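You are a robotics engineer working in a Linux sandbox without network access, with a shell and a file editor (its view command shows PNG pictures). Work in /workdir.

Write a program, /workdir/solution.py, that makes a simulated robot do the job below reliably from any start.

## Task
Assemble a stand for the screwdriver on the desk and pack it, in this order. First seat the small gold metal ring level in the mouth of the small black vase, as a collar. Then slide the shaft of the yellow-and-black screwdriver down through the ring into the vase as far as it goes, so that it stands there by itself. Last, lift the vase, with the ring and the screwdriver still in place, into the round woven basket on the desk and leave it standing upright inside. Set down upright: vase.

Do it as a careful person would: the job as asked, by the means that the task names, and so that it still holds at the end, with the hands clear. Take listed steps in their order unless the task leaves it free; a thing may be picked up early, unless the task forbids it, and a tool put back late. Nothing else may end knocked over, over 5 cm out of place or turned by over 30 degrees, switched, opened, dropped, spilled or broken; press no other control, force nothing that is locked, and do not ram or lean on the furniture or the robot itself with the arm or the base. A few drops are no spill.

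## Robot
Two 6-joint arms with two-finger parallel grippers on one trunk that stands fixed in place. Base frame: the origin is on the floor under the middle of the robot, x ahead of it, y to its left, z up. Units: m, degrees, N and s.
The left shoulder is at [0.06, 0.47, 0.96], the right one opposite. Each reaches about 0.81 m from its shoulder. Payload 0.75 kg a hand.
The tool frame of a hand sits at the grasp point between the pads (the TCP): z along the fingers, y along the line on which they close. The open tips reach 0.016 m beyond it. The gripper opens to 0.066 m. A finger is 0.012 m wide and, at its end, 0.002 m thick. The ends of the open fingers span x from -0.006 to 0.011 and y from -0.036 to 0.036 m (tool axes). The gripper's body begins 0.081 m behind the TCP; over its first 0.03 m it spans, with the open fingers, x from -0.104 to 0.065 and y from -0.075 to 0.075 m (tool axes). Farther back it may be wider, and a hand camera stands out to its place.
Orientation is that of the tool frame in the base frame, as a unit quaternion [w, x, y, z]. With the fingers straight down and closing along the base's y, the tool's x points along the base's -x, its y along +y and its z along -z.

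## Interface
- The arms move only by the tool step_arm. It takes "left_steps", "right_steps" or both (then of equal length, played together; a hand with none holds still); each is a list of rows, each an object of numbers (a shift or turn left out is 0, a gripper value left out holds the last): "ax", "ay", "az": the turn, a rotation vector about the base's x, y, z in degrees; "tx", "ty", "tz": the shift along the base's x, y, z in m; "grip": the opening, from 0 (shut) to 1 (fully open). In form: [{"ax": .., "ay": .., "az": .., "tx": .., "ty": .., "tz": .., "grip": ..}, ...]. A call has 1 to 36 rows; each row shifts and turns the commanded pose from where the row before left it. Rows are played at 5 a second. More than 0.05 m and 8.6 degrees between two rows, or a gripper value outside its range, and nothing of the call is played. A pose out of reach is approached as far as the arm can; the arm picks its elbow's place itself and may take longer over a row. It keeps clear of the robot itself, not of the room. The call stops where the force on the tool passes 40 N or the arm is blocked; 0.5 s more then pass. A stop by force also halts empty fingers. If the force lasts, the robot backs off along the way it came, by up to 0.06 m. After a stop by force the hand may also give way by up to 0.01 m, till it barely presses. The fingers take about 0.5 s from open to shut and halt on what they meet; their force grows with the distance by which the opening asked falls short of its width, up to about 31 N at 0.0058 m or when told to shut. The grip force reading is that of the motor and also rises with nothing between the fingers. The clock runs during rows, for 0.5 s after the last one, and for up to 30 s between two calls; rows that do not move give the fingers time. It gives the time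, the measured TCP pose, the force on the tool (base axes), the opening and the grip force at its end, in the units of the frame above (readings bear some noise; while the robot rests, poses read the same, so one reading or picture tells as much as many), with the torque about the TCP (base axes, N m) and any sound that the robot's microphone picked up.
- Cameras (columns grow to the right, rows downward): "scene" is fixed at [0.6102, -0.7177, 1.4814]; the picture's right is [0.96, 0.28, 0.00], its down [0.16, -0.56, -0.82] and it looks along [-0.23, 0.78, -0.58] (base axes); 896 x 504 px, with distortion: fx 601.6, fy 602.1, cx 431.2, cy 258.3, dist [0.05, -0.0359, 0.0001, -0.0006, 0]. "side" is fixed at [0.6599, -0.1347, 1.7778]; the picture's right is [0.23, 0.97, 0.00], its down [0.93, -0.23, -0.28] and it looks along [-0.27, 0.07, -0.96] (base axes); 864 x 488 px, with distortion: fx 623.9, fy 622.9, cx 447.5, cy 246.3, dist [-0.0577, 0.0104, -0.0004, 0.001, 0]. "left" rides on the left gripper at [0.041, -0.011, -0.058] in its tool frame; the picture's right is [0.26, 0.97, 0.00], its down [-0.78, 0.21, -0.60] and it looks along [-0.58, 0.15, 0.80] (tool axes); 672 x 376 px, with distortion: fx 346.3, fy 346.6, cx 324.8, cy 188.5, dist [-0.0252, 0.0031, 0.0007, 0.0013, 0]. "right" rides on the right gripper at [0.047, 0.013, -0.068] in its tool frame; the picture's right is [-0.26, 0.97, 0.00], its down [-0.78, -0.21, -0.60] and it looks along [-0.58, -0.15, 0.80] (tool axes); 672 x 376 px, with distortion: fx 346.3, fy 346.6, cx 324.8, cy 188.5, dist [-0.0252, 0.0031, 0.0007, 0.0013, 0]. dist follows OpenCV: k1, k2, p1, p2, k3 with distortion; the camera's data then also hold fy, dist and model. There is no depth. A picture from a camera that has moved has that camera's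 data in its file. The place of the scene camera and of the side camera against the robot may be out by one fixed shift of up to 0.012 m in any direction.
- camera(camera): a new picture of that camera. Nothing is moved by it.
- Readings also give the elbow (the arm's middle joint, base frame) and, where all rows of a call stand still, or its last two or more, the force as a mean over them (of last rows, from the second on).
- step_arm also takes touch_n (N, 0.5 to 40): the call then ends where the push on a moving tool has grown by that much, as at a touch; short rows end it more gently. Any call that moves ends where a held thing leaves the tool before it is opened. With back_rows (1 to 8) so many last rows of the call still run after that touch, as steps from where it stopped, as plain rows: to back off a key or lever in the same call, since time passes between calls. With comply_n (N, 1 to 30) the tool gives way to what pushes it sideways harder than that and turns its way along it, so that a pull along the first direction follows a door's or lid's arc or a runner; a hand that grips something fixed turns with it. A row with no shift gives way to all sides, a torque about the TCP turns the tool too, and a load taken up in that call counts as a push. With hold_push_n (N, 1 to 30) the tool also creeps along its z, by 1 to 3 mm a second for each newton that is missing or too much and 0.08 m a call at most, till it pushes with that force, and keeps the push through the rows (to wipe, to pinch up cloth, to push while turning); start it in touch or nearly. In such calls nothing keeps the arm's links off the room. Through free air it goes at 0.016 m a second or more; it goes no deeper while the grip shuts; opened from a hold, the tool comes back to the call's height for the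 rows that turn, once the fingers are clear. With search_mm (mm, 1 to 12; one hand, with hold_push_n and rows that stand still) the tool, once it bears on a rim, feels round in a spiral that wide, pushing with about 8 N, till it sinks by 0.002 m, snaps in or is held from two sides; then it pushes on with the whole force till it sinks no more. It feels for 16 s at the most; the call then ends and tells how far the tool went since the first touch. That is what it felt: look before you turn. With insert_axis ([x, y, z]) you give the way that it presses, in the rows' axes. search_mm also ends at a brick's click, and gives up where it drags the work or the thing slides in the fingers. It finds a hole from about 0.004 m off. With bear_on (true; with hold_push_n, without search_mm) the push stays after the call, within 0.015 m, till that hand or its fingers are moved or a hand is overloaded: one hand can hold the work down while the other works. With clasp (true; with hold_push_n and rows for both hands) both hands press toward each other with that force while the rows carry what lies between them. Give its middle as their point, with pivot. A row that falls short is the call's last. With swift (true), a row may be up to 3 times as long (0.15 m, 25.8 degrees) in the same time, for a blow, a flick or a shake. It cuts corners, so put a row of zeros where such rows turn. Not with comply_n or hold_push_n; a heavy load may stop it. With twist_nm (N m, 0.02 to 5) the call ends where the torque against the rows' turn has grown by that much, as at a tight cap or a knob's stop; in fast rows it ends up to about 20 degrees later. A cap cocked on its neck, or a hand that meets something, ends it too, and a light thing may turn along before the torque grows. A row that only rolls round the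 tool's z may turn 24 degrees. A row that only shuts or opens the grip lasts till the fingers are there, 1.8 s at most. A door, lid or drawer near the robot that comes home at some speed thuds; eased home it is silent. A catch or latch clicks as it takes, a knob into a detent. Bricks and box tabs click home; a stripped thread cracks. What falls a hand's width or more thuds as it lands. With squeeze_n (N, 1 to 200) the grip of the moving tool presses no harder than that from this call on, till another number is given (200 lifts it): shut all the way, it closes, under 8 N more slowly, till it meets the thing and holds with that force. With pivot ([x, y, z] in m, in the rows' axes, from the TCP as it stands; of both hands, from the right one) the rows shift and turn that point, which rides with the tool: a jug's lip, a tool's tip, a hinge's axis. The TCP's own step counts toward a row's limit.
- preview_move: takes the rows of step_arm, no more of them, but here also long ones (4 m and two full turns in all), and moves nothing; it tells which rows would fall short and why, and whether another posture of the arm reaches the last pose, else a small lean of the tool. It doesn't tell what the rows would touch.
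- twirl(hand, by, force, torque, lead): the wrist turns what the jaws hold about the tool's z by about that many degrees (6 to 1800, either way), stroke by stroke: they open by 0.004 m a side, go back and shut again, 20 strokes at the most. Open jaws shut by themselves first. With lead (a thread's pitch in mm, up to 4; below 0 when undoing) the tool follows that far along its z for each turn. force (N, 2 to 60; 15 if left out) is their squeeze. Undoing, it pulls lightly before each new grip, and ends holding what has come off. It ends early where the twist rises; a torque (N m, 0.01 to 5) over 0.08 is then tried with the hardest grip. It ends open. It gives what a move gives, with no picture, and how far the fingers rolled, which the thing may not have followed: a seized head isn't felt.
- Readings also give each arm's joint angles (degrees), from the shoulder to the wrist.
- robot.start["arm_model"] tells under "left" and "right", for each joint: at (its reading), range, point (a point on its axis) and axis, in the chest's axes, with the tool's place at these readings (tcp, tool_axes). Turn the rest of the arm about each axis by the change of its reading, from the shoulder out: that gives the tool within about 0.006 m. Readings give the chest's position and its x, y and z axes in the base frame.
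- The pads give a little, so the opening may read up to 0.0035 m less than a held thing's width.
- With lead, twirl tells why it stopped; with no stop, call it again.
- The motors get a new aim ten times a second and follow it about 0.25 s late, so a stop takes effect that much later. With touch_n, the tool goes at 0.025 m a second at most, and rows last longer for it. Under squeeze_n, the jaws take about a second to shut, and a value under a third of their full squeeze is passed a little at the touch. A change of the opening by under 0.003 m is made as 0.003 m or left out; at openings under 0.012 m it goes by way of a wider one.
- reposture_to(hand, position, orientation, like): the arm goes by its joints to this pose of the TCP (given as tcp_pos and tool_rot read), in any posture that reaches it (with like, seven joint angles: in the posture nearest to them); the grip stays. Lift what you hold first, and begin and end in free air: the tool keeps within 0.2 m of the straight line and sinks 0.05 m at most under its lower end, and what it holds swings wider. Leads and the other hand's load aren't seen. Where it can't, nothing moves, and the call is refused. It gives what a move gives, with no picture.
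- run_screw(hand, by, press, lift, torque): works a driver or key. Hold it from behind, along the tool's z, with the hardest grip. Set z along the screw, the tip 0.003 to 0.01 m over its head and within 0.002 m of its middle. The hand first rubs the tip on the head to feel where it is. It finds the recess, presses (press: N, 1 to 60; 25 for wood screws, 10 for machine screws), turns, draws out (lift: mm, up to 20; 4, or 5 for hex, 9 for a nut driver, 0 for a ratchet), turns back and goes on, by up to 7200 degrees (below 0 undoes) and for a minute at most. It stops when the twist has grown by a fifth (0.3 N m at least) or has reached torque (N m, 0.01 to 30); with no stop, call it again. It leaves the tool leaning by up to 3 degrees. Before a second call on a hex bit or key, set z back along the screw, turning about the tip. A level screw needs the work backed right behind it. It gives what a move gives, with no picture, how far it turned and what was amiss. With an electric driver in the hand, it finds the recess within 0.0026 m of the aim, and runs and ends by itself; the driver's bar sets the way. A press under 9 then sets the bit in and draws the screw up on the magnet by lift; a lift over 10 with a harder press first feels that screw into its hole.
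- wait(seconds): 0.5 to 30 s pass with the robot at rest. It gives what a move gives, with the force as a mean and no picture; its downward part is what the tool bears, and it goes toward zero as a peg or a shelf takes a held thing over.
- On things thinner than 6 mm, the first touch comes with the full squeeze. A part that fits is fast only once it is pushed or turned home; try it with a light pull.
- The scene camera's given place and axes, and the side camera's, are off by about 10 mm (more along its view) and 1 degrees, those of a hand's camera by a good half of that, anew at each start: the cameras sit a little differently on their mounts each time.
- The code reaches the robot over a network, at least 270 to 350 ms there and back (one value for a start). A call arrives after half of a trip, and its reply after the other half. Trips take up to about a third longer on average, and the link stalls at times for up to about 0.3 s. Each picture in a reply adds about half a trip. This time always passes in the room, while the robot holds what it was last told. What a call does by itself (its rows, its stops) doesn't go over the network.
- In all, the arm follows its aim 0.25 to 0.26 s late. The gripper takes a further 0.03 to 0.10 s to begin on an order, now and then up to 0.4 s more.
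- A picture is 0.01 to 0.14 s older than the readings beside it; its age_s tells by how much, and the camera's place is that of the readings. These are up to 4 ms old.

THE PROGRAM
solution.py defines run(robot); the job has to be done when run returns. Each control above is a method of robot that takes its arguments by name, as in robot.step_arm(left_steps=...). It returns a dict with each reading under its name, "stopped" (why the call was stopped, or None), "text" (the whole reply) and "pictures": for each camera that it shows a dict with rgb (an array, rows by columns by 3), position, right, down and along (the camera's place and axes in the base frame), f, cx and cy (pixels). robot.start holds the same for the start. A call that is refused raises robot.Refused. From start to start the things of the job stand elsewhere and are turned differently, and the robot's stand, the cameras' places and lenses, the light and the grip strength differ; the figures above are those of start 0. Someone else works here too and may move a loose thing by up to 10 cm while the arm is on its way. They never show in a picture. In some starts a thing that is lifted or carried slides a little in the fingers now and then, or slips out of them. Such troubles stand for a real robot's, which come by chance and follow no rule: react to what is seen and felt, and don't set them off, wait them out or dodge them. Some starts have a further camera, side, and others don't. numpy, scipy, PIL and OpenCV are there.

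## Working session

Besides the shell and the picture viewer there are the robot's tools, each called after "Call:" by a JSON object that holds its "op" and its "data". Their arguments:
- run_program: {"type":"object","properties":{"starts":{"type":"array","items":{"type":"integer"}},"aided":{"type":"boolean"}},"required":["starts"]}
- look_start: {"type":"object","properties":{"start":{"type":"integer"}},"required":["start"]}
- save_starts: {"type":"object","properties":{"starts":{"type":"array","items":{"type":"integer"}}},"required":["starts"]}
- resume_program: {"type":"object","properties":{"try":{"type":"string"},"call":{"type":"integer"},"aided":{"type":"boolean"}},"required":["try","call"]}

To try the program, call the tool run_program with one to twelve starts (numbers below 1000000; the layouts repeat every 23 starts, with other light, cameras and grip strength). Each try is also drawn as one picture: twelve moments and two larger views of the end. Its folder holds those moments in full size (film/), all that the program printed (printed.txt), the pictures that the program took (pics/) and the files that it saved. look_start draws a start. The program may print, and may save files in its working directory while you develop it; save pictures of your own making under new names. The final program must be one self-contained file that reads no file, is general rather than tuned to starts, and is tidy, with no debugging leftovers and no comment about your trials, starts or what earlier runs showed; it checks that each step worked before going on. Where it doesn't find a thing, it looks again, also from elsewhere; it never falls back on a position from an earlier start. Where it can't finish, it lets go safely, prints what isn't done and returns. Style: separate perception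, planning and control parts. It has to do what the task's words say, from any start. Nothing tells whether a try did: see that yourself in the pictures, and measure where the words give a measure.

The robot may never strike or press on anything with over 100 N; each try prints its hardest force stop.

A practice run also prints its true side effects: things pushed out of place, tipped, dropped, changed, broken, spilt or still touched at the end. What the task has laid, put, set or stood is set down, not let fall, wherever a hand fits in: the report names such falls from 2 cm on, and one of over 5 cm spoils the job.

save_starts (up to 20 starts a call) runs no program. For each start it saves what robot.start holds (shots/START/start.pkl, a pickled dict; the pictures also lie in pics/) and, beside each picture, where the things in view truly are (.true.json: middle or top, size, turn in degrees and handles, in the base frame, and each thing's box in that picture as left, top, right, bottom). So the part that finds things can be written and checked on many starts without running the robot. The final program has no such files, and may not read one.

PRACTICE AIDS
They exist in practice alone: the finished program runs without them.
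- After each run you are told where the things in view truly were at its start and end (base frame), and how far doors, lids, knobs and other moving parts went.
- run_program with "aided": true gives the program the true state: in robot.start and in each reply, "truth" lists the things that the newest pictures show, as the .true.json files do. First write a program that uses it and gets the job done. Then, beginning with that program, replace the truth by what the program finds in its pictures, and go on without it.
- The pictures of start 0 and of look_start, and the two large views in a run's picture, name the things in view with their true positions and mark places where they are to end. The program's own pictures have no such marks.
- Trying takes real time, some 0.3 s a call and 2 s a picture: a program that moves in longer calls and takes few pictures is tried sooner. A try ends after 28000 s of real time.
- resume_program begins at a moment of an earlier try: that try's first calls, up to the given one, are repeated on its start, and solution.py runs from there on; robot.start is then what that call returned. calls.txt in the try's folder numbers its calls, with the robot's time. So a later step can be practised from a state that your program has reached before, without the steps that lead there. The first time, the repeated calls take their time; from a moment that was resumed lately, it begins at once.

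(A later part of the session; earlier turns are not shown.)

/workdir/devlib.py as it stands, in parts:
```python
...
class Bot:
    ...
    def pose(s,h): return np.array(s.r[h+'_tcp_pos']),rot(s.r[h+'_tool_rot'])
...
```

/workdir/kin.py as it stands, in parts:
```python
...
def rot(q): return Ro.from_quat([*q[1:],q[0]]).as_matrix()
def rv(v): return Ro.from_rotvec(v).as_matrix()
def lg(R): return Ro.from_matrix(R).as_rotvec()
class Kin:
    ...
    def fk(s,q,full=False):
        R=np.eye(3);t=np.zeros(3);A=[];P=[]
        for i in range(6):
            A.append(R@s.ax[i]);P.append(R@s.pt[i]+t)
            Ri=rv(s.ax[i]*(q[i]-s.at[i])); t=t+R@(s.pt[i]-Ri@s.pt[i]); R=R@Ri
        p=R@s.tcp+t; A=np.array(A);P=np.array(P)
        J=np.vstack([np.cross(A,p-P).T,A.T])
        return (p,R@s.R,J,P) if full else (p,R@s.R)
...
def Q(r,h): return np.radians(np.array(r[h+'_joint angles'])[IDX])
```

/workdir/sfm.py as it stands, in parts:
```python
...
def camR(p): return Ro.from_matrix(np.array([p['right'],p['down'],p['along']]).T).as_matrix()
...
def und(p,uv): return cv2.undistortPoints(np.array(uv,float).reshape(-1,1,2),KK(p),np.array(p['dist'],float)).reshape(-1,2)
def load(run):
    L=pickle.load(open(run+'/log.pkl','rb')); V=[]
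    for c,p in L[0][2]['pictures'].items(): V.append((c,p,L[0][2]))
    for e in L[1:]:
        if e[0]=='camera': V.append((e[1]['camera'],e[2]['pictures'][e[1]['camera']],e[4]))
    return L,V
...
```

```bash
cd /workdir; cat > a2.py <<'E'
from kin import *
import pickle,sys
run=sys.argv[1]
D=pickle.load(open(run+'/D.pkl','rb'));L=pickle.load(open(run+'/log.pkl','rb'))
last=None
np.set_printoptions(formatter={'float':lambda x:'%5.1f'%x})
for h,q,r in D[:52]:
    m=Q(r,h)
    if last is not None: print(h[0],np.degrees(q-last[0]),np.degrees(m-last[1]),np.degrees(m-q),np.array(r[h+'_ft_force']))
    last=(q,m)
E
python3 a2.py runs/005_start3
```

```text
r [  0.8  -1.4  -3.7  -3.9   2.5   3.3] [  0.3  -1.8  -2.0  -3.6   1.9   2.7] [ -0.4   2.1   1.4   0.3  -0.4  -0.4] [  0.4  -1.5  -9.7]
r [ -0.2   2.8   4.0   7.3   0.0  -7.3] [  0.0   0.7   2.8   6.9   0.2  -6.9] [ -0.2   0.0   0.2  -0.2  -0.2  -0.0] [  2.9   0.9   6.7]
r [  1.5  -4.2   1.5  -6.1   0.4   4.3] [  1.4  -1.4   0.8  -5.4   0.4   3.8] [ -0.3   2.8  -0.5   0.5  -0.2  -0.5] [ 14.3  14.1   4.8]
r [ -3.3   2.3  -5.6  -0.4  -1.5   0.8] [ -3.0  -0.1  -4.4  -0.6  -1.1   1.0] [  0.0   0.4   0.7   0.3   0.2  -0.4] [ -7.9  -7.6  -3.0]
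r [  1.9  -0.2   7.8   6.9   0.1   0.0] [  1.7   0.0   7.0   6.3  -0.1   0.2] [ -0.2   0.6  -0.1  -0.2   0.0  -0.2] [  4.9   4.0   6.7]
r [  0.0   0.0   0.0   0.0   0.0   0.0] [  0.1   0.0   0.4   0.1  -0.1   0.0] [ -0.1   0.6   0.3  -0.1  -0.1  -0.2] [  4.6   3.2   4.8]
r [  0.4   0.0  -6.9  -2.1  -1.3  -2.7] [  0.4   0.0  -6.5  -1.9  -1.3  -2.2] [ -0.1   0.6   0.7   0.0  -0.1   0.3] [ -4.2  -5.0  -1.9]
r [ -1.2   3.0   6.4  -2.9   0.4   0.1] [ -1.1   2.5   5.6  -2.6   0.4  -0.4] [ -0.0   0.1  -0.1   0.3  -0.1  -0.2] [  0.4   2.6   4.7]
r [  0.7  -3.3  -4.3   4.3  -2.8   2.4] [  0.5  -0.9  -4.1   3.6  -2.0   2.6] [ -0.2   2.5   0.2  -0.3   0.7   0.0] [  4.8   4.0  -3.2]
r [ -3.1   3.0   3.2  -5.2   5.2  -4.5] [ -3.1   0.6   3.1  -4.5   4.3  -4.6] [ -0.2   0.1   0.1   0.4  -0.2  -0.1] [  2.0   2.6   4.7]
r [  1.5  -4.1  -2.7   4.5  -5.2  -0.1] [  1.6  -2.1  -2.0   4.0  -4.3   0.0] [ -0.1   2.1   0.8  -0.1   0.7  -0.0] [  3.1   1.8  -5.6]
r [  0.0   0.0   0.0   0.0   0.0   0.0] [  0.1  -0.1  -0.2   0.0  -0.1   0.0] [ -0.0   2.0   0.6  -0.1   0.6  -0.0] [  5.2   4.3  -2.0]
r [  0.8   1.2  -0.8  -2.2   1.8   3.9] [  0.6  -0.1  -0.2  -1.9   0.7   3.6] [ -0.3   0.7   1.2   0.2  -0.5  -0.3] [ -7.7  -8.2  -8.6]
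r [ -0.3   2.2   0.8  -0.9   0.7   0.5] [  0.0   1.5   0.3  -1.2   0.6   0.8] [  0.0  -0.0   0.7  -0.0  -0.6  -0.1] [  1.9   2.9   5.7]
r [  0.3   0.0   0.4   0.6  -0.0   0.1] [  0.0   0.0   0.4   0.5   0.1   0.0] [ -0.3  -0.1   0.7  -0.2  -0.4  -0.2] [  3.2   2.2   5.9]
r [  0.7  -1.5   0.8   0.1  -0.2  -0.4] [  0.9   0.0   0.7   0.1  -0.1  -0.2] [ -0.1   1.4   0.6  -0.2  -0.4   0.0] [ 11.8  11.7   6.2]
r [  4.4  20.1 -37.8   0.0 -10.1  29.4] [  4.1  19.0 -37.3   0.3  -9.5  28.9] [ -0.4   0.3   1.1   0.1   0.2  -0.5] [-19.0 -22.2 -12.6]
r [ -0.5   1.4   1.7   3.5  -3.1   1.8] [  0.0   2.0  -0.7   2.9  -2.1   2.4] [  0.1   0.9  -1.3  -0.5   1.2   0.1] [  2.2   1.5   6.4]
r [  3.1   1.4  -5.6  -0.5   6.9   1.8] [  2.8   1.4  -4.9   0.0   6.7   1.6] [ -0.2   0.9  -0.6   0.1   1.0  -0.2] [-18.5 -25.6 -15.0]
r [ -4.7   0.0   7.0  -0.3  -4.0  -5.8] [ -4.6   0.5   8.9  -0.2  -5.4  -5.6] [ -0.1   1.4   1.3   0.2  -0.4   0.0] [ 14.6  17.2   6.9]
r [  3.9  -0.3  -5.0  -2.3  -0.3   5.6] [  3.6  -0.2  -3.9  -2.1  -0.8   5.1] [ -0.4   1.5   2.4   0.4  -0.9  -0.4] [ -7.6 -10.5 -10.3]
r [ -4.6  -1.1   2.8  -4.1   2.2  -7.3] [ -4.0   0.1   0.3  -4.3   3.1  -6.5] [  0.2   2.7  -0.1   0.2  -0.1   0.4] [ 22.5  25.0  10.3]
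r [  0.0   0.0   0.0   0.0   0.0   0.0] [  0.0  -0.2   0.4  -0.3   0.1   0.0] [  0.2   2.5   0.3  -0.1   0.0   0.4] [ 17.5  19.7   6.7]
r [  4.3  -1.3   2.5   0.3   1.0   0.4] [  3.9  -0.1   0.6   0.5   1.7  -0.2] [ -0.2   3.7  -1.6   0.1   0.8  -0.2] [ 22.4  26.8   9.7]
r [ -2.5  -0.5   0.3   4.0  -4.7   1.4] [ -2.0  -1.0   1.3   3.6  -4.8   1.6] [  0.2   3.2  -0.6  -0.3   0.6  -0.0] [ 23.0  27.3  11.5]
r [  3.3  -1.2  -6.7  -2.2   2.6   2.5] [  2.9  -1.2  -6.2  -1.8   2.6   2.4] [ -0.1   3.2  -0.1   0.1   0.6  -0.1] [ -0.6  -2.4 -10.0]
r [ -0.5   2.0   1.3   1.0   1.9   0.6] [ -0.2   0.1   1.5   0.8   1.1   0.5] [  0.1   1.3   0.1  -0.1  -0.1  -0.2] [  9.2  13.9   8.7]
r [  0.9  -1.1   2.1   1.4   0.2  -3.8] [  0.7   0.0   2.1   1.2   0.5  -3.3] [ -0.1   2.5   0.1  -0.4   0.1   0.3] [  4.9   5.0  -2.3]
r [  0.0   0.0   0.0   0.0   0.0   0.0] [  0.1  -0.1   0.0   0.0   0.1   0.0] [  0.0   2.4   0.1  -0.4   0.2   0.3] [  7.0   7.9   0.9]
r [ -2.9   2.0  -1.8  -0.1  -3.0   3.5] [ -2.8   0.2  -1.7   0.2  -2.4   2.9] [  0.1   0.6   0.2  -0.0   0.8  -0.3] [-20.2 -22.5 -11.9]
r [ -0.6  -1.6   0.1  -0.3  -0.3  -0.3] [ -0.6   0.2  -0.5   0.1  -0.1   0.1] [  0.1   2.4  -0.4   0.4   1.0   0.1] [ -9.2 -11.0 -12.4]
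r [  1.3  -0.7   2.4  -1.2   0.2  -0.5] [  1.2  -0.2   2.7  -1.7  -0.4  -0.4] [ -0.0   2.9  -0.1  -0.1   0.3   0.2] [ 14.6  16.3   3.8]
r [ -0.6   2.5  -0.3   0.5  -0.2   0.9] [ -0.6   0.2   0.0   0.6  -0.4   0.4] [  0.0   0.6   0.2  -0.0   0.2  -0.2] [-11.2 -11.8  -4.1]
r [-10.0 -16.4  19.2  70.4 -29.5  39.3] [-10.1 -14.4  19.1  70.4 -29.0  38.9] [ -0.1   2.6   0.1   0.0   0.7  -0.6] [ 16.2  13.0   6.1]
r [  2.3   0.1  -1.2   4.0  -1.5  -2.5] [  2.1  -0.1  -0.5   3.1  -1.7  -1.5] [ -0.3   2.4   0.8  -0.9   0.5   0.4] [  0.0  -1.3  -7.0]
r [ -0.0   1.8   2.6  -0.3   4.9   4.5] [  0.1   0.0   1.8   0.6   4.7   3.6] [ -0.2   0.6   0.1   0.0   0.3  -0.5] [  3.4   4.1   7.3]
r [ -0.1  -3.4  -4.2  -2.3  -1.7  -4.6] [  0.0  -1.8  -2.7  -2.1  -1.4  -4.4] [ -0.1   2.2   1.6   0.2   0.6  -0.2] [  0.1   0.1  -7.7]
r [ -2.8   4.0   3.4  -0.7  -4.2   2.9] [ -2.7   1.2   3.1  -0.4  -4.3   2.3] [  0.0  -0.6   1.3   0.6   0.4  -0.8] [  2.9   2.5   6.7]
r [  0.8  -4.9   3.4  -0.1  -1.5   2.0] [  0.5  -2.5   3.3   0.2  -1.9   1.6] [ -0.2   1.9   1.2   0.8   0.0  -1.2] [ 18.6  13.0   6.2]
r [  0.0   0.0   0.0   0.0   0.0   0.0] [  0.0  -0.1   0.0  -0.2   0.1   0.2] [ -0.2   1.8   1.2   0.6   0.1  -1.0] [ 11.6   9.0   1.8]
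r [  2.7   3.0  -5.3  -3.1   5.3  -4.6] [  2.6   1.1  -5.1  -3.4   5.4  -3.8] [ -0.4  -0.1   1.4   0.3   0.2  -0.2] [-17.0 -16.1 -11.6]
r [ -2.4   0.1   5.1  -0.9  -1.4   4.4] [ -1.8   0.1   4.6  -1.0  -1.5   3.8] [  0.2  -0.1   0.9   0.2   0.1  -0.8] [  4.0   3.7   6.2]
r [ -2.4  -1.3  -7.2   5.2  -3.3  -2.8] [ -2.7   0.0  -7.8   4.5  -2.7  -1.4] [ -0.1   1.2   0.3  -0.5   0.7   0.6] [-13.4  -9.0  -9.8]
r [  4.2   0.5   6.8   0.3   6.6  -2.1] [  4.1   0.0   5.1  -0.3   5.9  -1.3] [ -0.1   0.7  -1.4  -1.1  -0.0   1.5] [  3.1   1.8   7.1]
r [ -4.8  -2.4  -0.4  -1.1  -3.4   0.3] [ -4.8   0.1   0.1  -0.6  -2.3  -0.2] [ -0.1   3.2  -1.0  -0.7   1.0   1.0] [  3.3   2.5  -4.5]
r [  0.0   0.0   0.0   0.0   0.0   0.0] [  0.0  -0.1  -0.1   0.0   0.0   0.0] [ -0.1   3.1  -1.1  -0.7   1.0   1.0] [  6.7   5.0  -0.7]
r [  2.8   2.0  -2.3  -1.2   0.0   3.3] [  2.4  -0.1  -1.7  -0.9  -0.3   2.9] [ -0.5   0.9  -0.4  -0.4   0.7   0.6] [-17.2 -14.7 -10.7]
r [ -0.8   0.8  -1.5   0.7  -0.0   0.4] [ -0.5   0.8  -1.6   0.3   0.0   0.5] [ -0.2   1.0  -0.5  -0.8   0.7   0.7] [-18.1 -13.1 -11.1]
r [  0.1   1.2   1.8  -0.7   0.6  -0.8] [  0.0   1.7   0.0  -0.6   0.6  -0.4] [ -0.4   1.5  -2.3  -0.8   0.7   1.1] [  1.1   0.2   5.3]
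r [  0.7  -0.1  -2.2   0.7  -0.9  -0.6] [  0.4   0.1  -1.2   0.1  -0.4  -0.3] [ -0.6   1.8  -1.3  -1.4   1.1   1.3] [-14.3 -14.0  -9.6]
l [ -0.2 -16.2  26.3 -70.7  30.2 -69.7] [  0.7 -16.2  27.8 -69.6  29.3 -70.5] [  0.3   1.8   0.2  -0.3   0.2   0.5] [ 13.5 -12.1   6.9]
```

```bash
cd /workdir; cat > a3.py <<'E'
from kin import *
import pickle,sys
run=sys.argv[1]
D=pickle.load(open(run+'/D.pkl','rb'));L=pickle.load(open(run+'/log.pkl','rb'))
K={h:Kin(L[0][2],h) for h in('left','right')}
last=None
np.set_printoptions(formatter={'float':lambda x:'%5.1f'%x})
for h,q,r in D[:35]:
    p,R,J,P=K[h].fk(q,True); pm=np.array(r[h+'_tcp_pos']);Rm=rot(r[h+'_tool_rot']); m=Q(r,h); pf,Rf,Jm,Pm=K[h].fk(m,True)
    B=rv([0,0,m[0]]) # radial frame
    tau=Jm[:3].T@np.array(r[h+'_ft_force'])
    if last is not None: print(1000*(p-last)@B,'err',1000*(pm-p)@B,np.degrees(lg(Rm@R.T))@B,'wr',1000*(Pm[4]-P[4])@B,'F',np.array(r[h+'_ft_force'])@B,np.array(r[h+'_torque'])@B,tau[[1,2,4]],r['time_s'])
    last=p
E
python3 a3.py runs/005_start3
```

```text
[ -0.6  -6.5  32.2] err [  1.7  -2.5 -24.8] [  0.2   3.0  -0.0] wr [ 12.0  -3.1 -22.8] F [ -0.8  -1.3  -9.7] [  0.1  -0.3   0.1] [  4.6   3.5   0.6] 5.1
[ -7.1  23.8 -47.0] err [  0.2  -2.0  -1.1] [ -0.2  -0.1  -0.2] wr [  0.1  -1.8  -1.0] F [  2.7  -1.4   6.7] [ -0.1   0.1  -0.0] [ -3.0  -2.7  -0.7] 6.8
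[-12.9  -8.7  24.9] err [  7.1  -1.0 -19.1] [  0.3   2.1   0.2] wr [ 14.1  -2.5 -18.1] F [ 20.1  -0.8   4.8] [  0.1  -0.3   0.1] [ -0.5  -5.4  -4.1] 7.8
[ 26.2 -28.2  15.9] err [ -2.1   0.7  -7.3] [  0.1   1.3   0.3] wr [  2.4   0.0  -6.2] F [-11.0  -0.0  -3.0] [  0.1   0.3   0.0] [  0.2   2.8   2.3] 9.4
[-24.2  39.6 -44.1] err [  0.9  -2.4  -4.3] [ -0.3   0.6   0.0] wr [  2.8  -1.4  -4.1] F [  6.3  -0.7   6.7] [ -0.1   0.2  -0.0] [ -2.6  -3.5  -1.4] 11.0
[  0.0   0.0   0.0] err [ -0.0  -1.2  -6.9] [ -0.2   0.8   0.2] wr [  2.8  -0.7  -6.2] F [  5.5  -1.0   4.8] [ -0.1   0.3   0.0] [ -1.8  -2.7  -1.2] 14.8
[ 25.8  -3.6  41.5] err [ -0.5  -1.4  -8.9] [  0.1   1.2  -0.4] wr [  3.4  -1.0  -8.0] F [ -6.5  -0.5  -1.9] [  0.2   0.3   0.0] [  0.2   1.7   1.4] 16.5
[-17.2 -20.3 -63.3] err [  0.6   1.2  -0.7] [  0.3   0.1   0.1] wr [  0.3  -0.1  -0.1] F [  2.1   1.6   4.7] [  0.1  -0.3  -0.1] [ -2.1  -2.0  -0.5] 18.1
[ 19.0  19.9  55.7] err [  1.6  -2.4 -22.7] [ -0.4   3.4  -0.2] wr [ 12.7  -1.2 -19.7] F [  6.2  -0.6  -3.2] [ -0.2   0.3   0.0] [  2.1  -0.0  -1.1] 20.0
[-22.1 -44.0 -47.2] err [  0.2   0.1  -1.5] [  0.4   0.0  -0.1] wr [  0.5  -1.6  -1.3] F [  3.2   0.6   4.7] [  0.1  -0.3   0.0] [ -2.0  -2.2  -0.7] 21.6
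[ 20.1  27.6  53.6] err [ -0.4  -0.7 -23.3] [ -0.1   3.5  -0.1] wr [ 11.2  -0.9 -19.9] F [  3.5  -0.9  -5.6] [ -0.2   0.3   0.0] [  3.0   1.3  -0.4] 23.4
[  0.0   0.0   0.0] err [  0.1  -0.5 -21.0] [ -0.0   3.1  -0.0] wr [ 10.7  -0.1 -18.1] F [  6.7  -0.5  -2.0] [ -0.1   0.2   0.0] [  1.6  -0.5  -1.2] 27.3
[ -1.2  -0.4  -6.8] err [ -0.9  -1.1 -13.2] [  0.2   1.5   0.1] wr [  4.1  -2.0 -11.7] F [-11.2  -0.4  -8.6] [  0.1  -0.3   0.0] [  3.0   5.0   2.6] 28.4
[ -0.9  -5.7 -24.3] err [ -0.8   0.4  -3.5] [ -0.0   0.1   0.1] wr [ -0.0   0.2  -3.5] F [  3.4   0.7   5.7] [  0.1  -0.3   0.0] [ -2.5  -2.6  -0.9] 29.8
[ -1.2   5.0  -2.7] err [ -0.6  -2.8  -3.2] [ -0.2   0.1  -0.1] wr [ -0.2  -2.4  -3.2] F [  3.8  -0.7   5.9] [ -0.1  -0.0   0.0] [ -2.5  -2.7  -1.0] 30.9
[ -4.1   6.5   7.9] err [  1.0  -1.5 -15.4] [ -0.1   1.7  -0.3] wr [  7.0  -1.0 -14.1] F [ 16.6  -0.2   6.2] [ -0.1   0.2  -0.1] [ -1.7  -5.3  -3.5] 32.4
[155.4  37.4  69.5] err [ -0.8  -3.5 -11.2] [ -0.1   1.6   0.0] wr [  3.5  -3.5  -8.1] F [-29.2   0.1 -12.6] [ -0.1   0.3  -0.0] [  3.6   6.9   6.1] 35.1
[ 10.2   5.4 -20.6] err [  0.3   0.5  -3.1] [ -0.4   0.8   0.1] wr [  2.6   1.0  -1.6] F [  2.6  -0.7   6.4] [ -0.1   0.3   0.0] [ -3.8  -2.8  -1.2] 36.1
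[ -9.4  33.1   9.0] err [  0.3  -0.9  -8.1] [ -0.0   1.3   0.0] wr [  3.6  -1.5  -5.0] F [-31.6  -1.0 -15.0] [  0.1  -0.3   0.1] [  5.0   7.7   6.9] 37.8
[  5.7 -52.7 -41.4] err [  1.0   0.1 -23.3] [  0.2   2.2  -0.1] wr [  7.8  -0.8 -19.1] F [ 22.5   0.7   6.9] [  0.1   0.2  -0.0] [ -2.5  -5.2  -4.5] 39.2
[  7.2  36.0  39.2] err [  3.1  -3.2 -30.9] [  0.1   3.0   0.1] wr [ 11.1  -3.7 -25.1] F [-12.9  -0.6 -10.3] [  0.1  -0.0   0.0] [  5.1   5.2   3.3] 40.9
[-10.1 -64.5 -11.4] err [  5.9   2.0 -28.9] [  0.4   2.5  -0.2] wr [ 13.3   1.4 -23.9] F [ 33.6   0.4  10.3] [  0.1  -0.2   0.0] [ -2.9  -7.1  -6.7] 42.5
[  0.0   0.0   0.0] err [  5.2   1.0 -30.0] [  0.1   2.9  -0.2] wr [ 12.9   1.4 -24.1] F [ 26.3   0.5   6.7] [  0.1  -0.2   0.0] [ -1.4  -5.0  -5.1] 46.4
[ -6.6  48.1  -5.3] err [  7.7  -2.5 -31.1] [ -0.1   3.0  -0.2] wr [ 16.2  -2.2 -25.4] F [ 34.9  -0.7   9.7] [ -0.0  -0.1  -0.0] [ -2.6  -7.2  -7.0] 48.0
[ 11.6 -13.7  12.6] err [  6.3   1.2 -32.4] [ -0.3   3.2   0.1] wr [ 15.2   2.1 -25.7] F [ 35.7   0.4  11.5] [ -0.2   0.3  -0.0] [ -3.4  -7.9  -7.1] 49.3
[ -4.5  28.7  56.0] err [  8.8  -0.6 -37.0] [ -0.0   3.8   0.0] wr [ 18.4  -1.1 -27.7] F [ -2.3  -1.0 -10.0] [  0.1  -0.3   0.1] [  6.0   4.2   1.6] 51.2
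[  0.8  -1.9 -35.6] err [  4.0   0.6 -14.9] [ -0.2   1.3   0.2] wr [  7.5   1.2 -12.2] F [ 16.6   1.3   8.7] [ -0.1  -0.3   0.0] [ -3.0  -4.4  -3.7] 52.4
[ -5.7  14.6  -2.9] err [  6.0  -1.1 -28.0] [ -0.1   2.7  -0.4] wr [ 13.5  -0.5 -22.3] F [  6.9  -0.9  -2.3] [ -0.1  -0.3  -0.1] [  2.4   0.4  -0.9] 53.9
[  0.0   0.0   0.0] err [  5.7  -0.7 -27.1] [ -0.1   2.7  -0.4] wr [ 13.0   0.4 -21.4] F [ 10.5  -0.8   0.9] [ -0.0  -0.2  -0.1] [  0.8  -1.1  -1.8] 57.8
[ 16.0 -31.7  -2.9] err [ -0.5   1.0  -9.8] [ -0.3   1.5   0.3] wr [  3.4   1.2  -5.9] F [-30.2   1.0 -11.9] [  0.0   0.2   0.1] [  3.1   6.5   6.2] 59.2
[ -4.1  -7.3  18.0] err [  4.5   1.7 -25.8] [  0.4   2.9   0.1] wr [ 12.4   0.7 -19.0] F [-14.3  -0.2 -12.4] [  0.0  -0.3   0.0] [  5.7   5.8   3.8] 60.7
[ -4.3  10.5  -9.6] err [  6.7  -0.2 -32.0] [  0.1   3.2  -0.2] wr [ 15.4  -0.2 -25.3] F [ 21.9  -0.9   3.8] [ -0.1  -0.3  -0.1] [  0.5  -3.1  -3.9] 62.0
[  7.7  -5.3 -25.7] err [  0.6   0.2  -8.1] [ -0.1   1.0   0.2] wr [  3.2   0.1  -6.0] F [-16.2   1.0  -4.1] [ -0.1   0.1  -0.0] [  0.5   2.8   3.1] 63.5
[-18.5  11.7 195.7] err [ 13.6   1.3 -30.1] [ -0.6   2.6   0.6] wr [ 15.0  -0.8 -21.2] F [ 20.8  -0.4   6.1] [ -0.2   0.1   0.3] [  2.6  -1.7  -3.0] 68.0
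```

```bash
cd /workdir; cat > a4.py <<'E'
from kin import *
import pickle,sys
from scipy.optimize import least_squares
S=[]
for run in sys.argv[1:]:
  D=pickle.load(open(run+'/D.pkl','rb'));L=pickle.load(open(run+'/log.pkl','rb'))
  K={h:Kin(L[0][2],h) for h in('left','right')}
  for (h0,q0,r0),(h,q,r) in zip(D,D[1:]):
    if h0!=h or np.abs(q-q0).max()==0: continue
    k=K[h]; p,R,J,P=k.fk(q,True)
    # gravity moment per joint of point masses at elbow, wrist, mid hand
    pts=[(P[2],0.9,2),(P[4],0.75,3),(P[4]+0.4*(p-P[4]),0.75,5)]
    G=np.array([sum(m*9.81*np.dot(np.cross(x-P[j],[0,0,-1]),J[3:,j]) for x,m,n in pts if j<n) for j in range(6)])
    S.append((q,Q(r0,h),J,G,np.r_[np.array(r[h+'_tcp_pos'])-p,lg(rot(r[h+'_tool_rot'])@R.T)],Q(r,h)))
def lag(x,q,m,G):
    a,b,c=x[:6],x[6:12],x[12:18]; mid=a*G; w=b+c*np.abs(G)
    return np.clip(np.degrees(m-q),mid-w,mid+w)
def res(x):
    return np.r_[np.concatenate([(J@np.radians(lag(x,q,m,G))-e)*np.r_[[1000]*3,[57.3/0.3]*3] for q,m,J,G,e,_ in S]),x[:6]/1,x[12:]/0.3]
x=least_squares(res,np.r_[np.zeros(6)+.1,np.ones(6)*.2,np.zeros(6)+.02],loss='soft_l1').x
print(x.reshape(3,6)); e=res(x)[:-12].reshape(-1,6); print(e.std(0)*[1,1,1,.3,.3,.3]); print(np.array([s[3] for s in S])[::10])
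print((e[:,:3]).round(0)[:,2])
E
python3 a4.py runs/005_start3
```

```text
[[ 0.     0.163  0.09   0.734  0.732 -0.   ]
 [ 0.158  0.384  0.271  0.156  0.165  0.167]
 [ 0.     0.095  0.025 -0.089 -0.017  0.   ]]
[1.302 1.193 2.959 0.216 0.201 0.13 ]
[[ 0.     7.554  4.53   0.039  0.158  0.   ]
 [ 0.     7.634  4.556 -0.002  0.158  0.   ]
 [ 0.     9.765  4.561  0.033  0.327  0.   ]
 [ 0.     8.449  4.71  -0.338  0.224  0.   ]
 [ 0.     8.408  4.735 -0.343  0.247  0.   ]
 [ 0.     6.366  4.649  0.032  0.28   0.   ]]
[  1.  -0.   1.  -2.  -1.  -1.  -1.  -3.   0.  -2.   2.  -0.   0.   4.   1.  -1.  -1.  13.   6.  -0.  -1.  -1.   0.   1.   1.  -1.  -0.  -1.   2.   1.   1.  -0.   3.   0.   1.   1.   2.  -3.  -9.   1. -10.  -0.  -2.
  -6.   3.   2.   1.   1.  -2.   0.   1.  -0.  -0.   1.   0.  -1.   1.  -1.]
```

```bash
cd /workdir
python3 - <<'E'
import cv2,numpy as np,pickle
from sfm import *
L,V=load('runs/004_start2')
ims=[]
for h in('left','right'):
    mx=np.percentile([p['rgb'] for c,p,r in V if c==h],90,axis=0)[...,::-1]
    ims.append((255*(mx/255)**0.6).astype(np.uint8))
a=np.hstack(ims)
b=np.hstack([(255*(cv2.imread(f'runs/003_start2/pics/{n}.png')/255)**0.5).astype(np.uint8) for n in('004_left','003_right')])
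cv2.imwrite('v/a.png',cv2.resize(np.vstack([a,b]),None,fx=1.4,fy=1.4))
E
```

```text
(no output)
```

View /workdir/v/a.png

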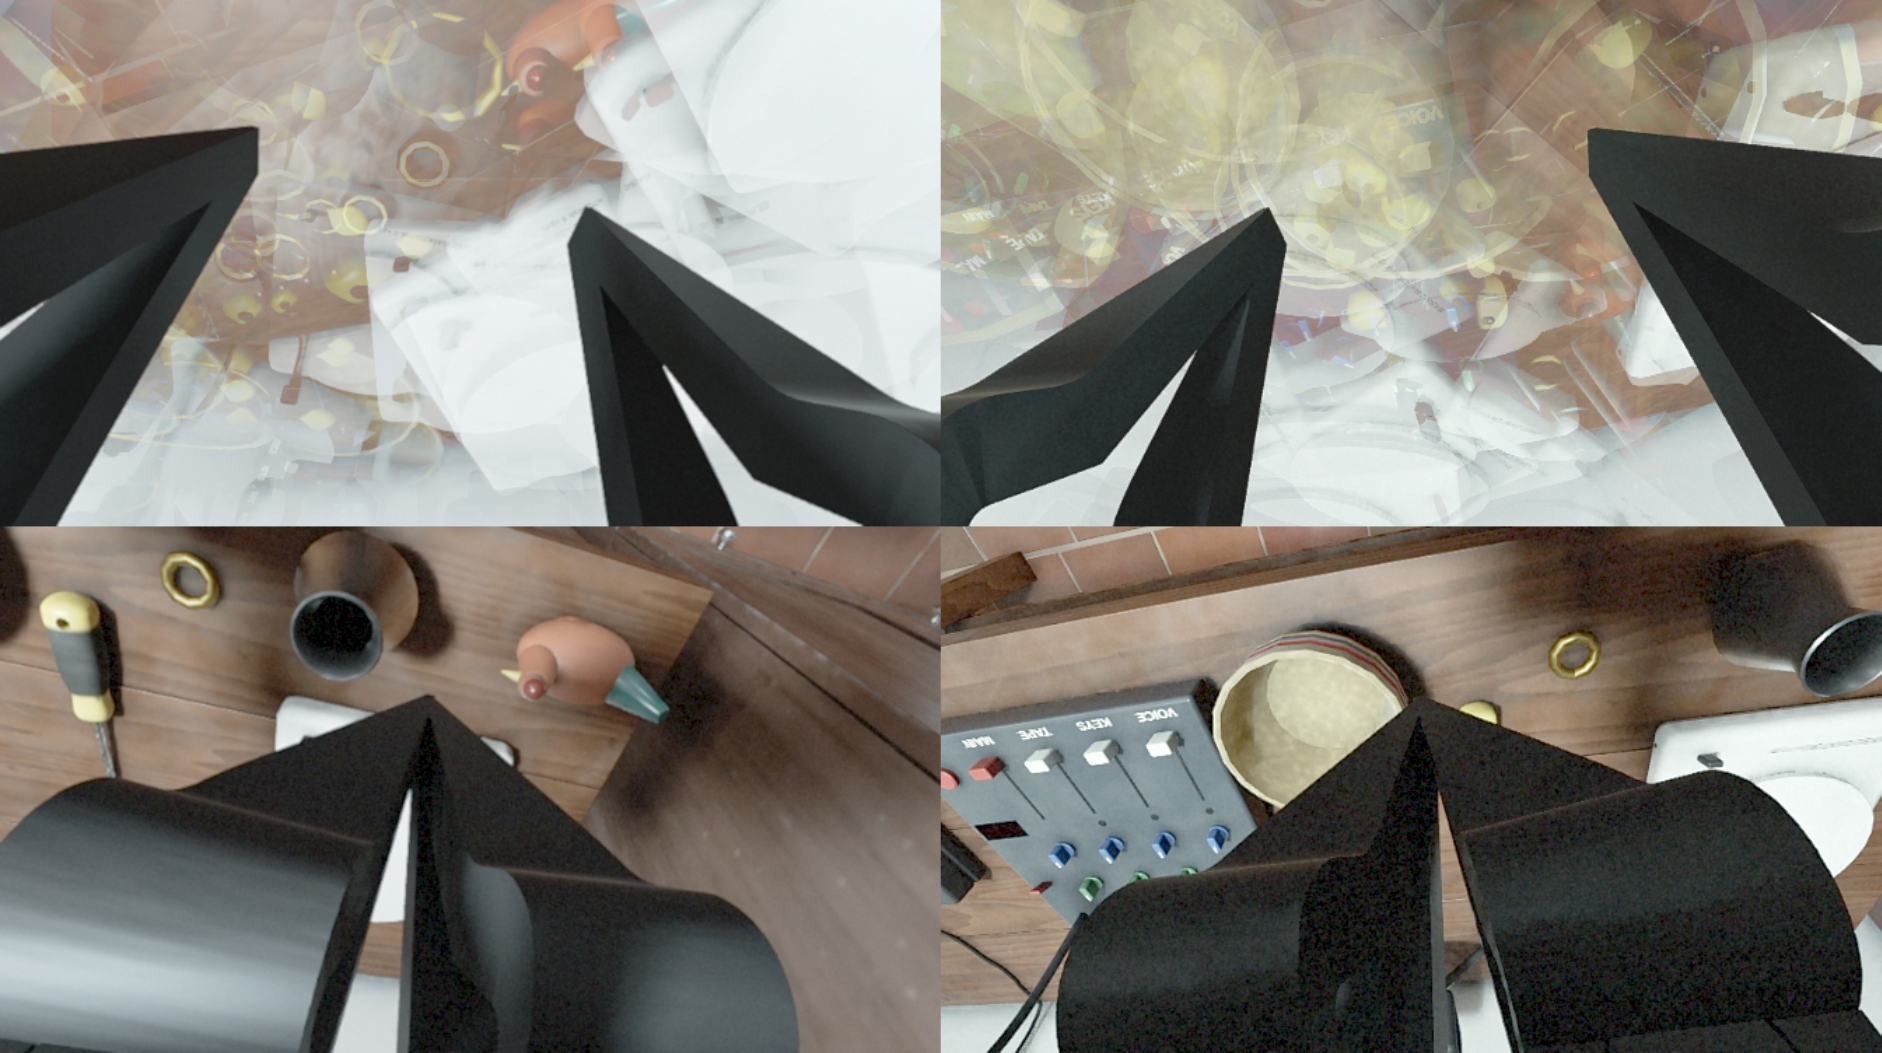

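```bash
cd /workdir; cat > a5.py <<'E'
from sfm import *
np.set_printoptions(precision=4)
L,V=load('runs/004_start2')
def mount(h):
    T=[(rot(r[h+'_tool_rot']).T@(p['position']-r[h+'_tcp_pos']),rot(r[h+'_tool_rot']).T@camR(p)) for c,p,r in V if c==h]
    return np.median([t[0] for t in T],0),Ro.from_matrix([t[1] for t in T]).mean().as_matrix(),np.std([t[0] for t in T],0)
for h,dr,dt,pts in (('left',[.2,-.6,0],[2.9,7.6,-4.2],{-1:[(0,152),(250,127),(258,128),(258,172),(57,525)],1:[(940,417),(586,208),(568,243),(608,525)]}),('right',[.5,.1,-.1],[2.0,-4.3,-6.4],{-1:[(0,395),(1269-941,208),(1286-941,243),(1242-941,525)],1:[(940,158),(1590-941,128),(1590-941,175),(1785-941,525)]})):
    c,R,sd=mount(h); print(h,c,sd,R); c=c+np.array(dt)/1000; R=rv(np.radians(dr))@R; p=[v[1] for v in V if v[0]==h][0]
    for s,P in pts.items():
        d=np.c_[und(p,np.array(P)/1.4),np.ones(len(P))]@R.T
        for y in (0.033,):
            print(s,y,(c+d*((s*y-c[1])/d[:,1])[:,None]).round(4).tolist())
        print('  z=.016',(c+d*((0.016-c[2])/d[:,2])[:,None]).round(4).tolist()[1:-1])
    d=np.c_[und(p,np.array([(430,169) if h=='left' else (1420-941,171)])/1.4),1]@R.T; print('closed',c+d*((0.016-c[2])/d[:,2])[:,None])
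E
python3 a5.py
```

```text
left [ 0.0471 -0.0131 -0.068 ] [0.0003 0.0002 0.0002] [[ 0.2564 -0.775  -0.5776]
 [ 0.9666  0.2058  0.1529]
 [ 0.0004 -0.5975  0.8019]]
-1 0.033 [[0.0285, -0.033, -0.0413], [0.0092, -0.033, 0.0105], [0.0072, -0.033, 0.0149], [-0.0025, -0.033, 0.0156], [-0.0113, -0.033, -0.0493]]
  z=.016 [[0.0065, -0.0348, 0.016], [0.0067, -0.0333, 0.016], [-0.0028, -0.0331, 0.016]]
1 0.033 [[0.0318, 0.033, -0.0528], [0.0076, 0.033, 0.0139], [-0.0017, 0.033, 0.0143], [-0.0122, 0.033, -0.0404]]
  z=.016 [[0.0066, 0.0339, 0.016], [-0.0027, 0.0338, 0.016]]
closed [[0.0068 0.0003 0.016 ]]
right [ 0.048   0.0129 -0.0675] [0.0002 0.0004 0.0002] [[-0.2557 -0.7756 -0.5771]
 [ 0.9668 -0.2048 -0.1531]
 [ 0.0005 -0.5971  0.8022]]
-1 0.033 [[0.0301, -0.033, -0.051], [0.0051, -0.033, 0.0189], [-0.0046, -0.033, 0.019], [-0.0162, -0.033, -0.0396]]
  z=.016 [[0.0065, -0.0317, 0.016], [-0.0028, -0.0316, 0.016]]
1 0.033 [[0.0315, 0.033, -0.0475], [0.0108, 0.033, 0.0091], [0.001, 0.033, 0.0099], [-0.0064, 0.033, -0.0514]]
  z=.016 [[0.0076, 0.035, 0.016], [-0.0026, 0.0348, 0.016]]
closed [[0.0069 0.0015 0.016 ]]
```

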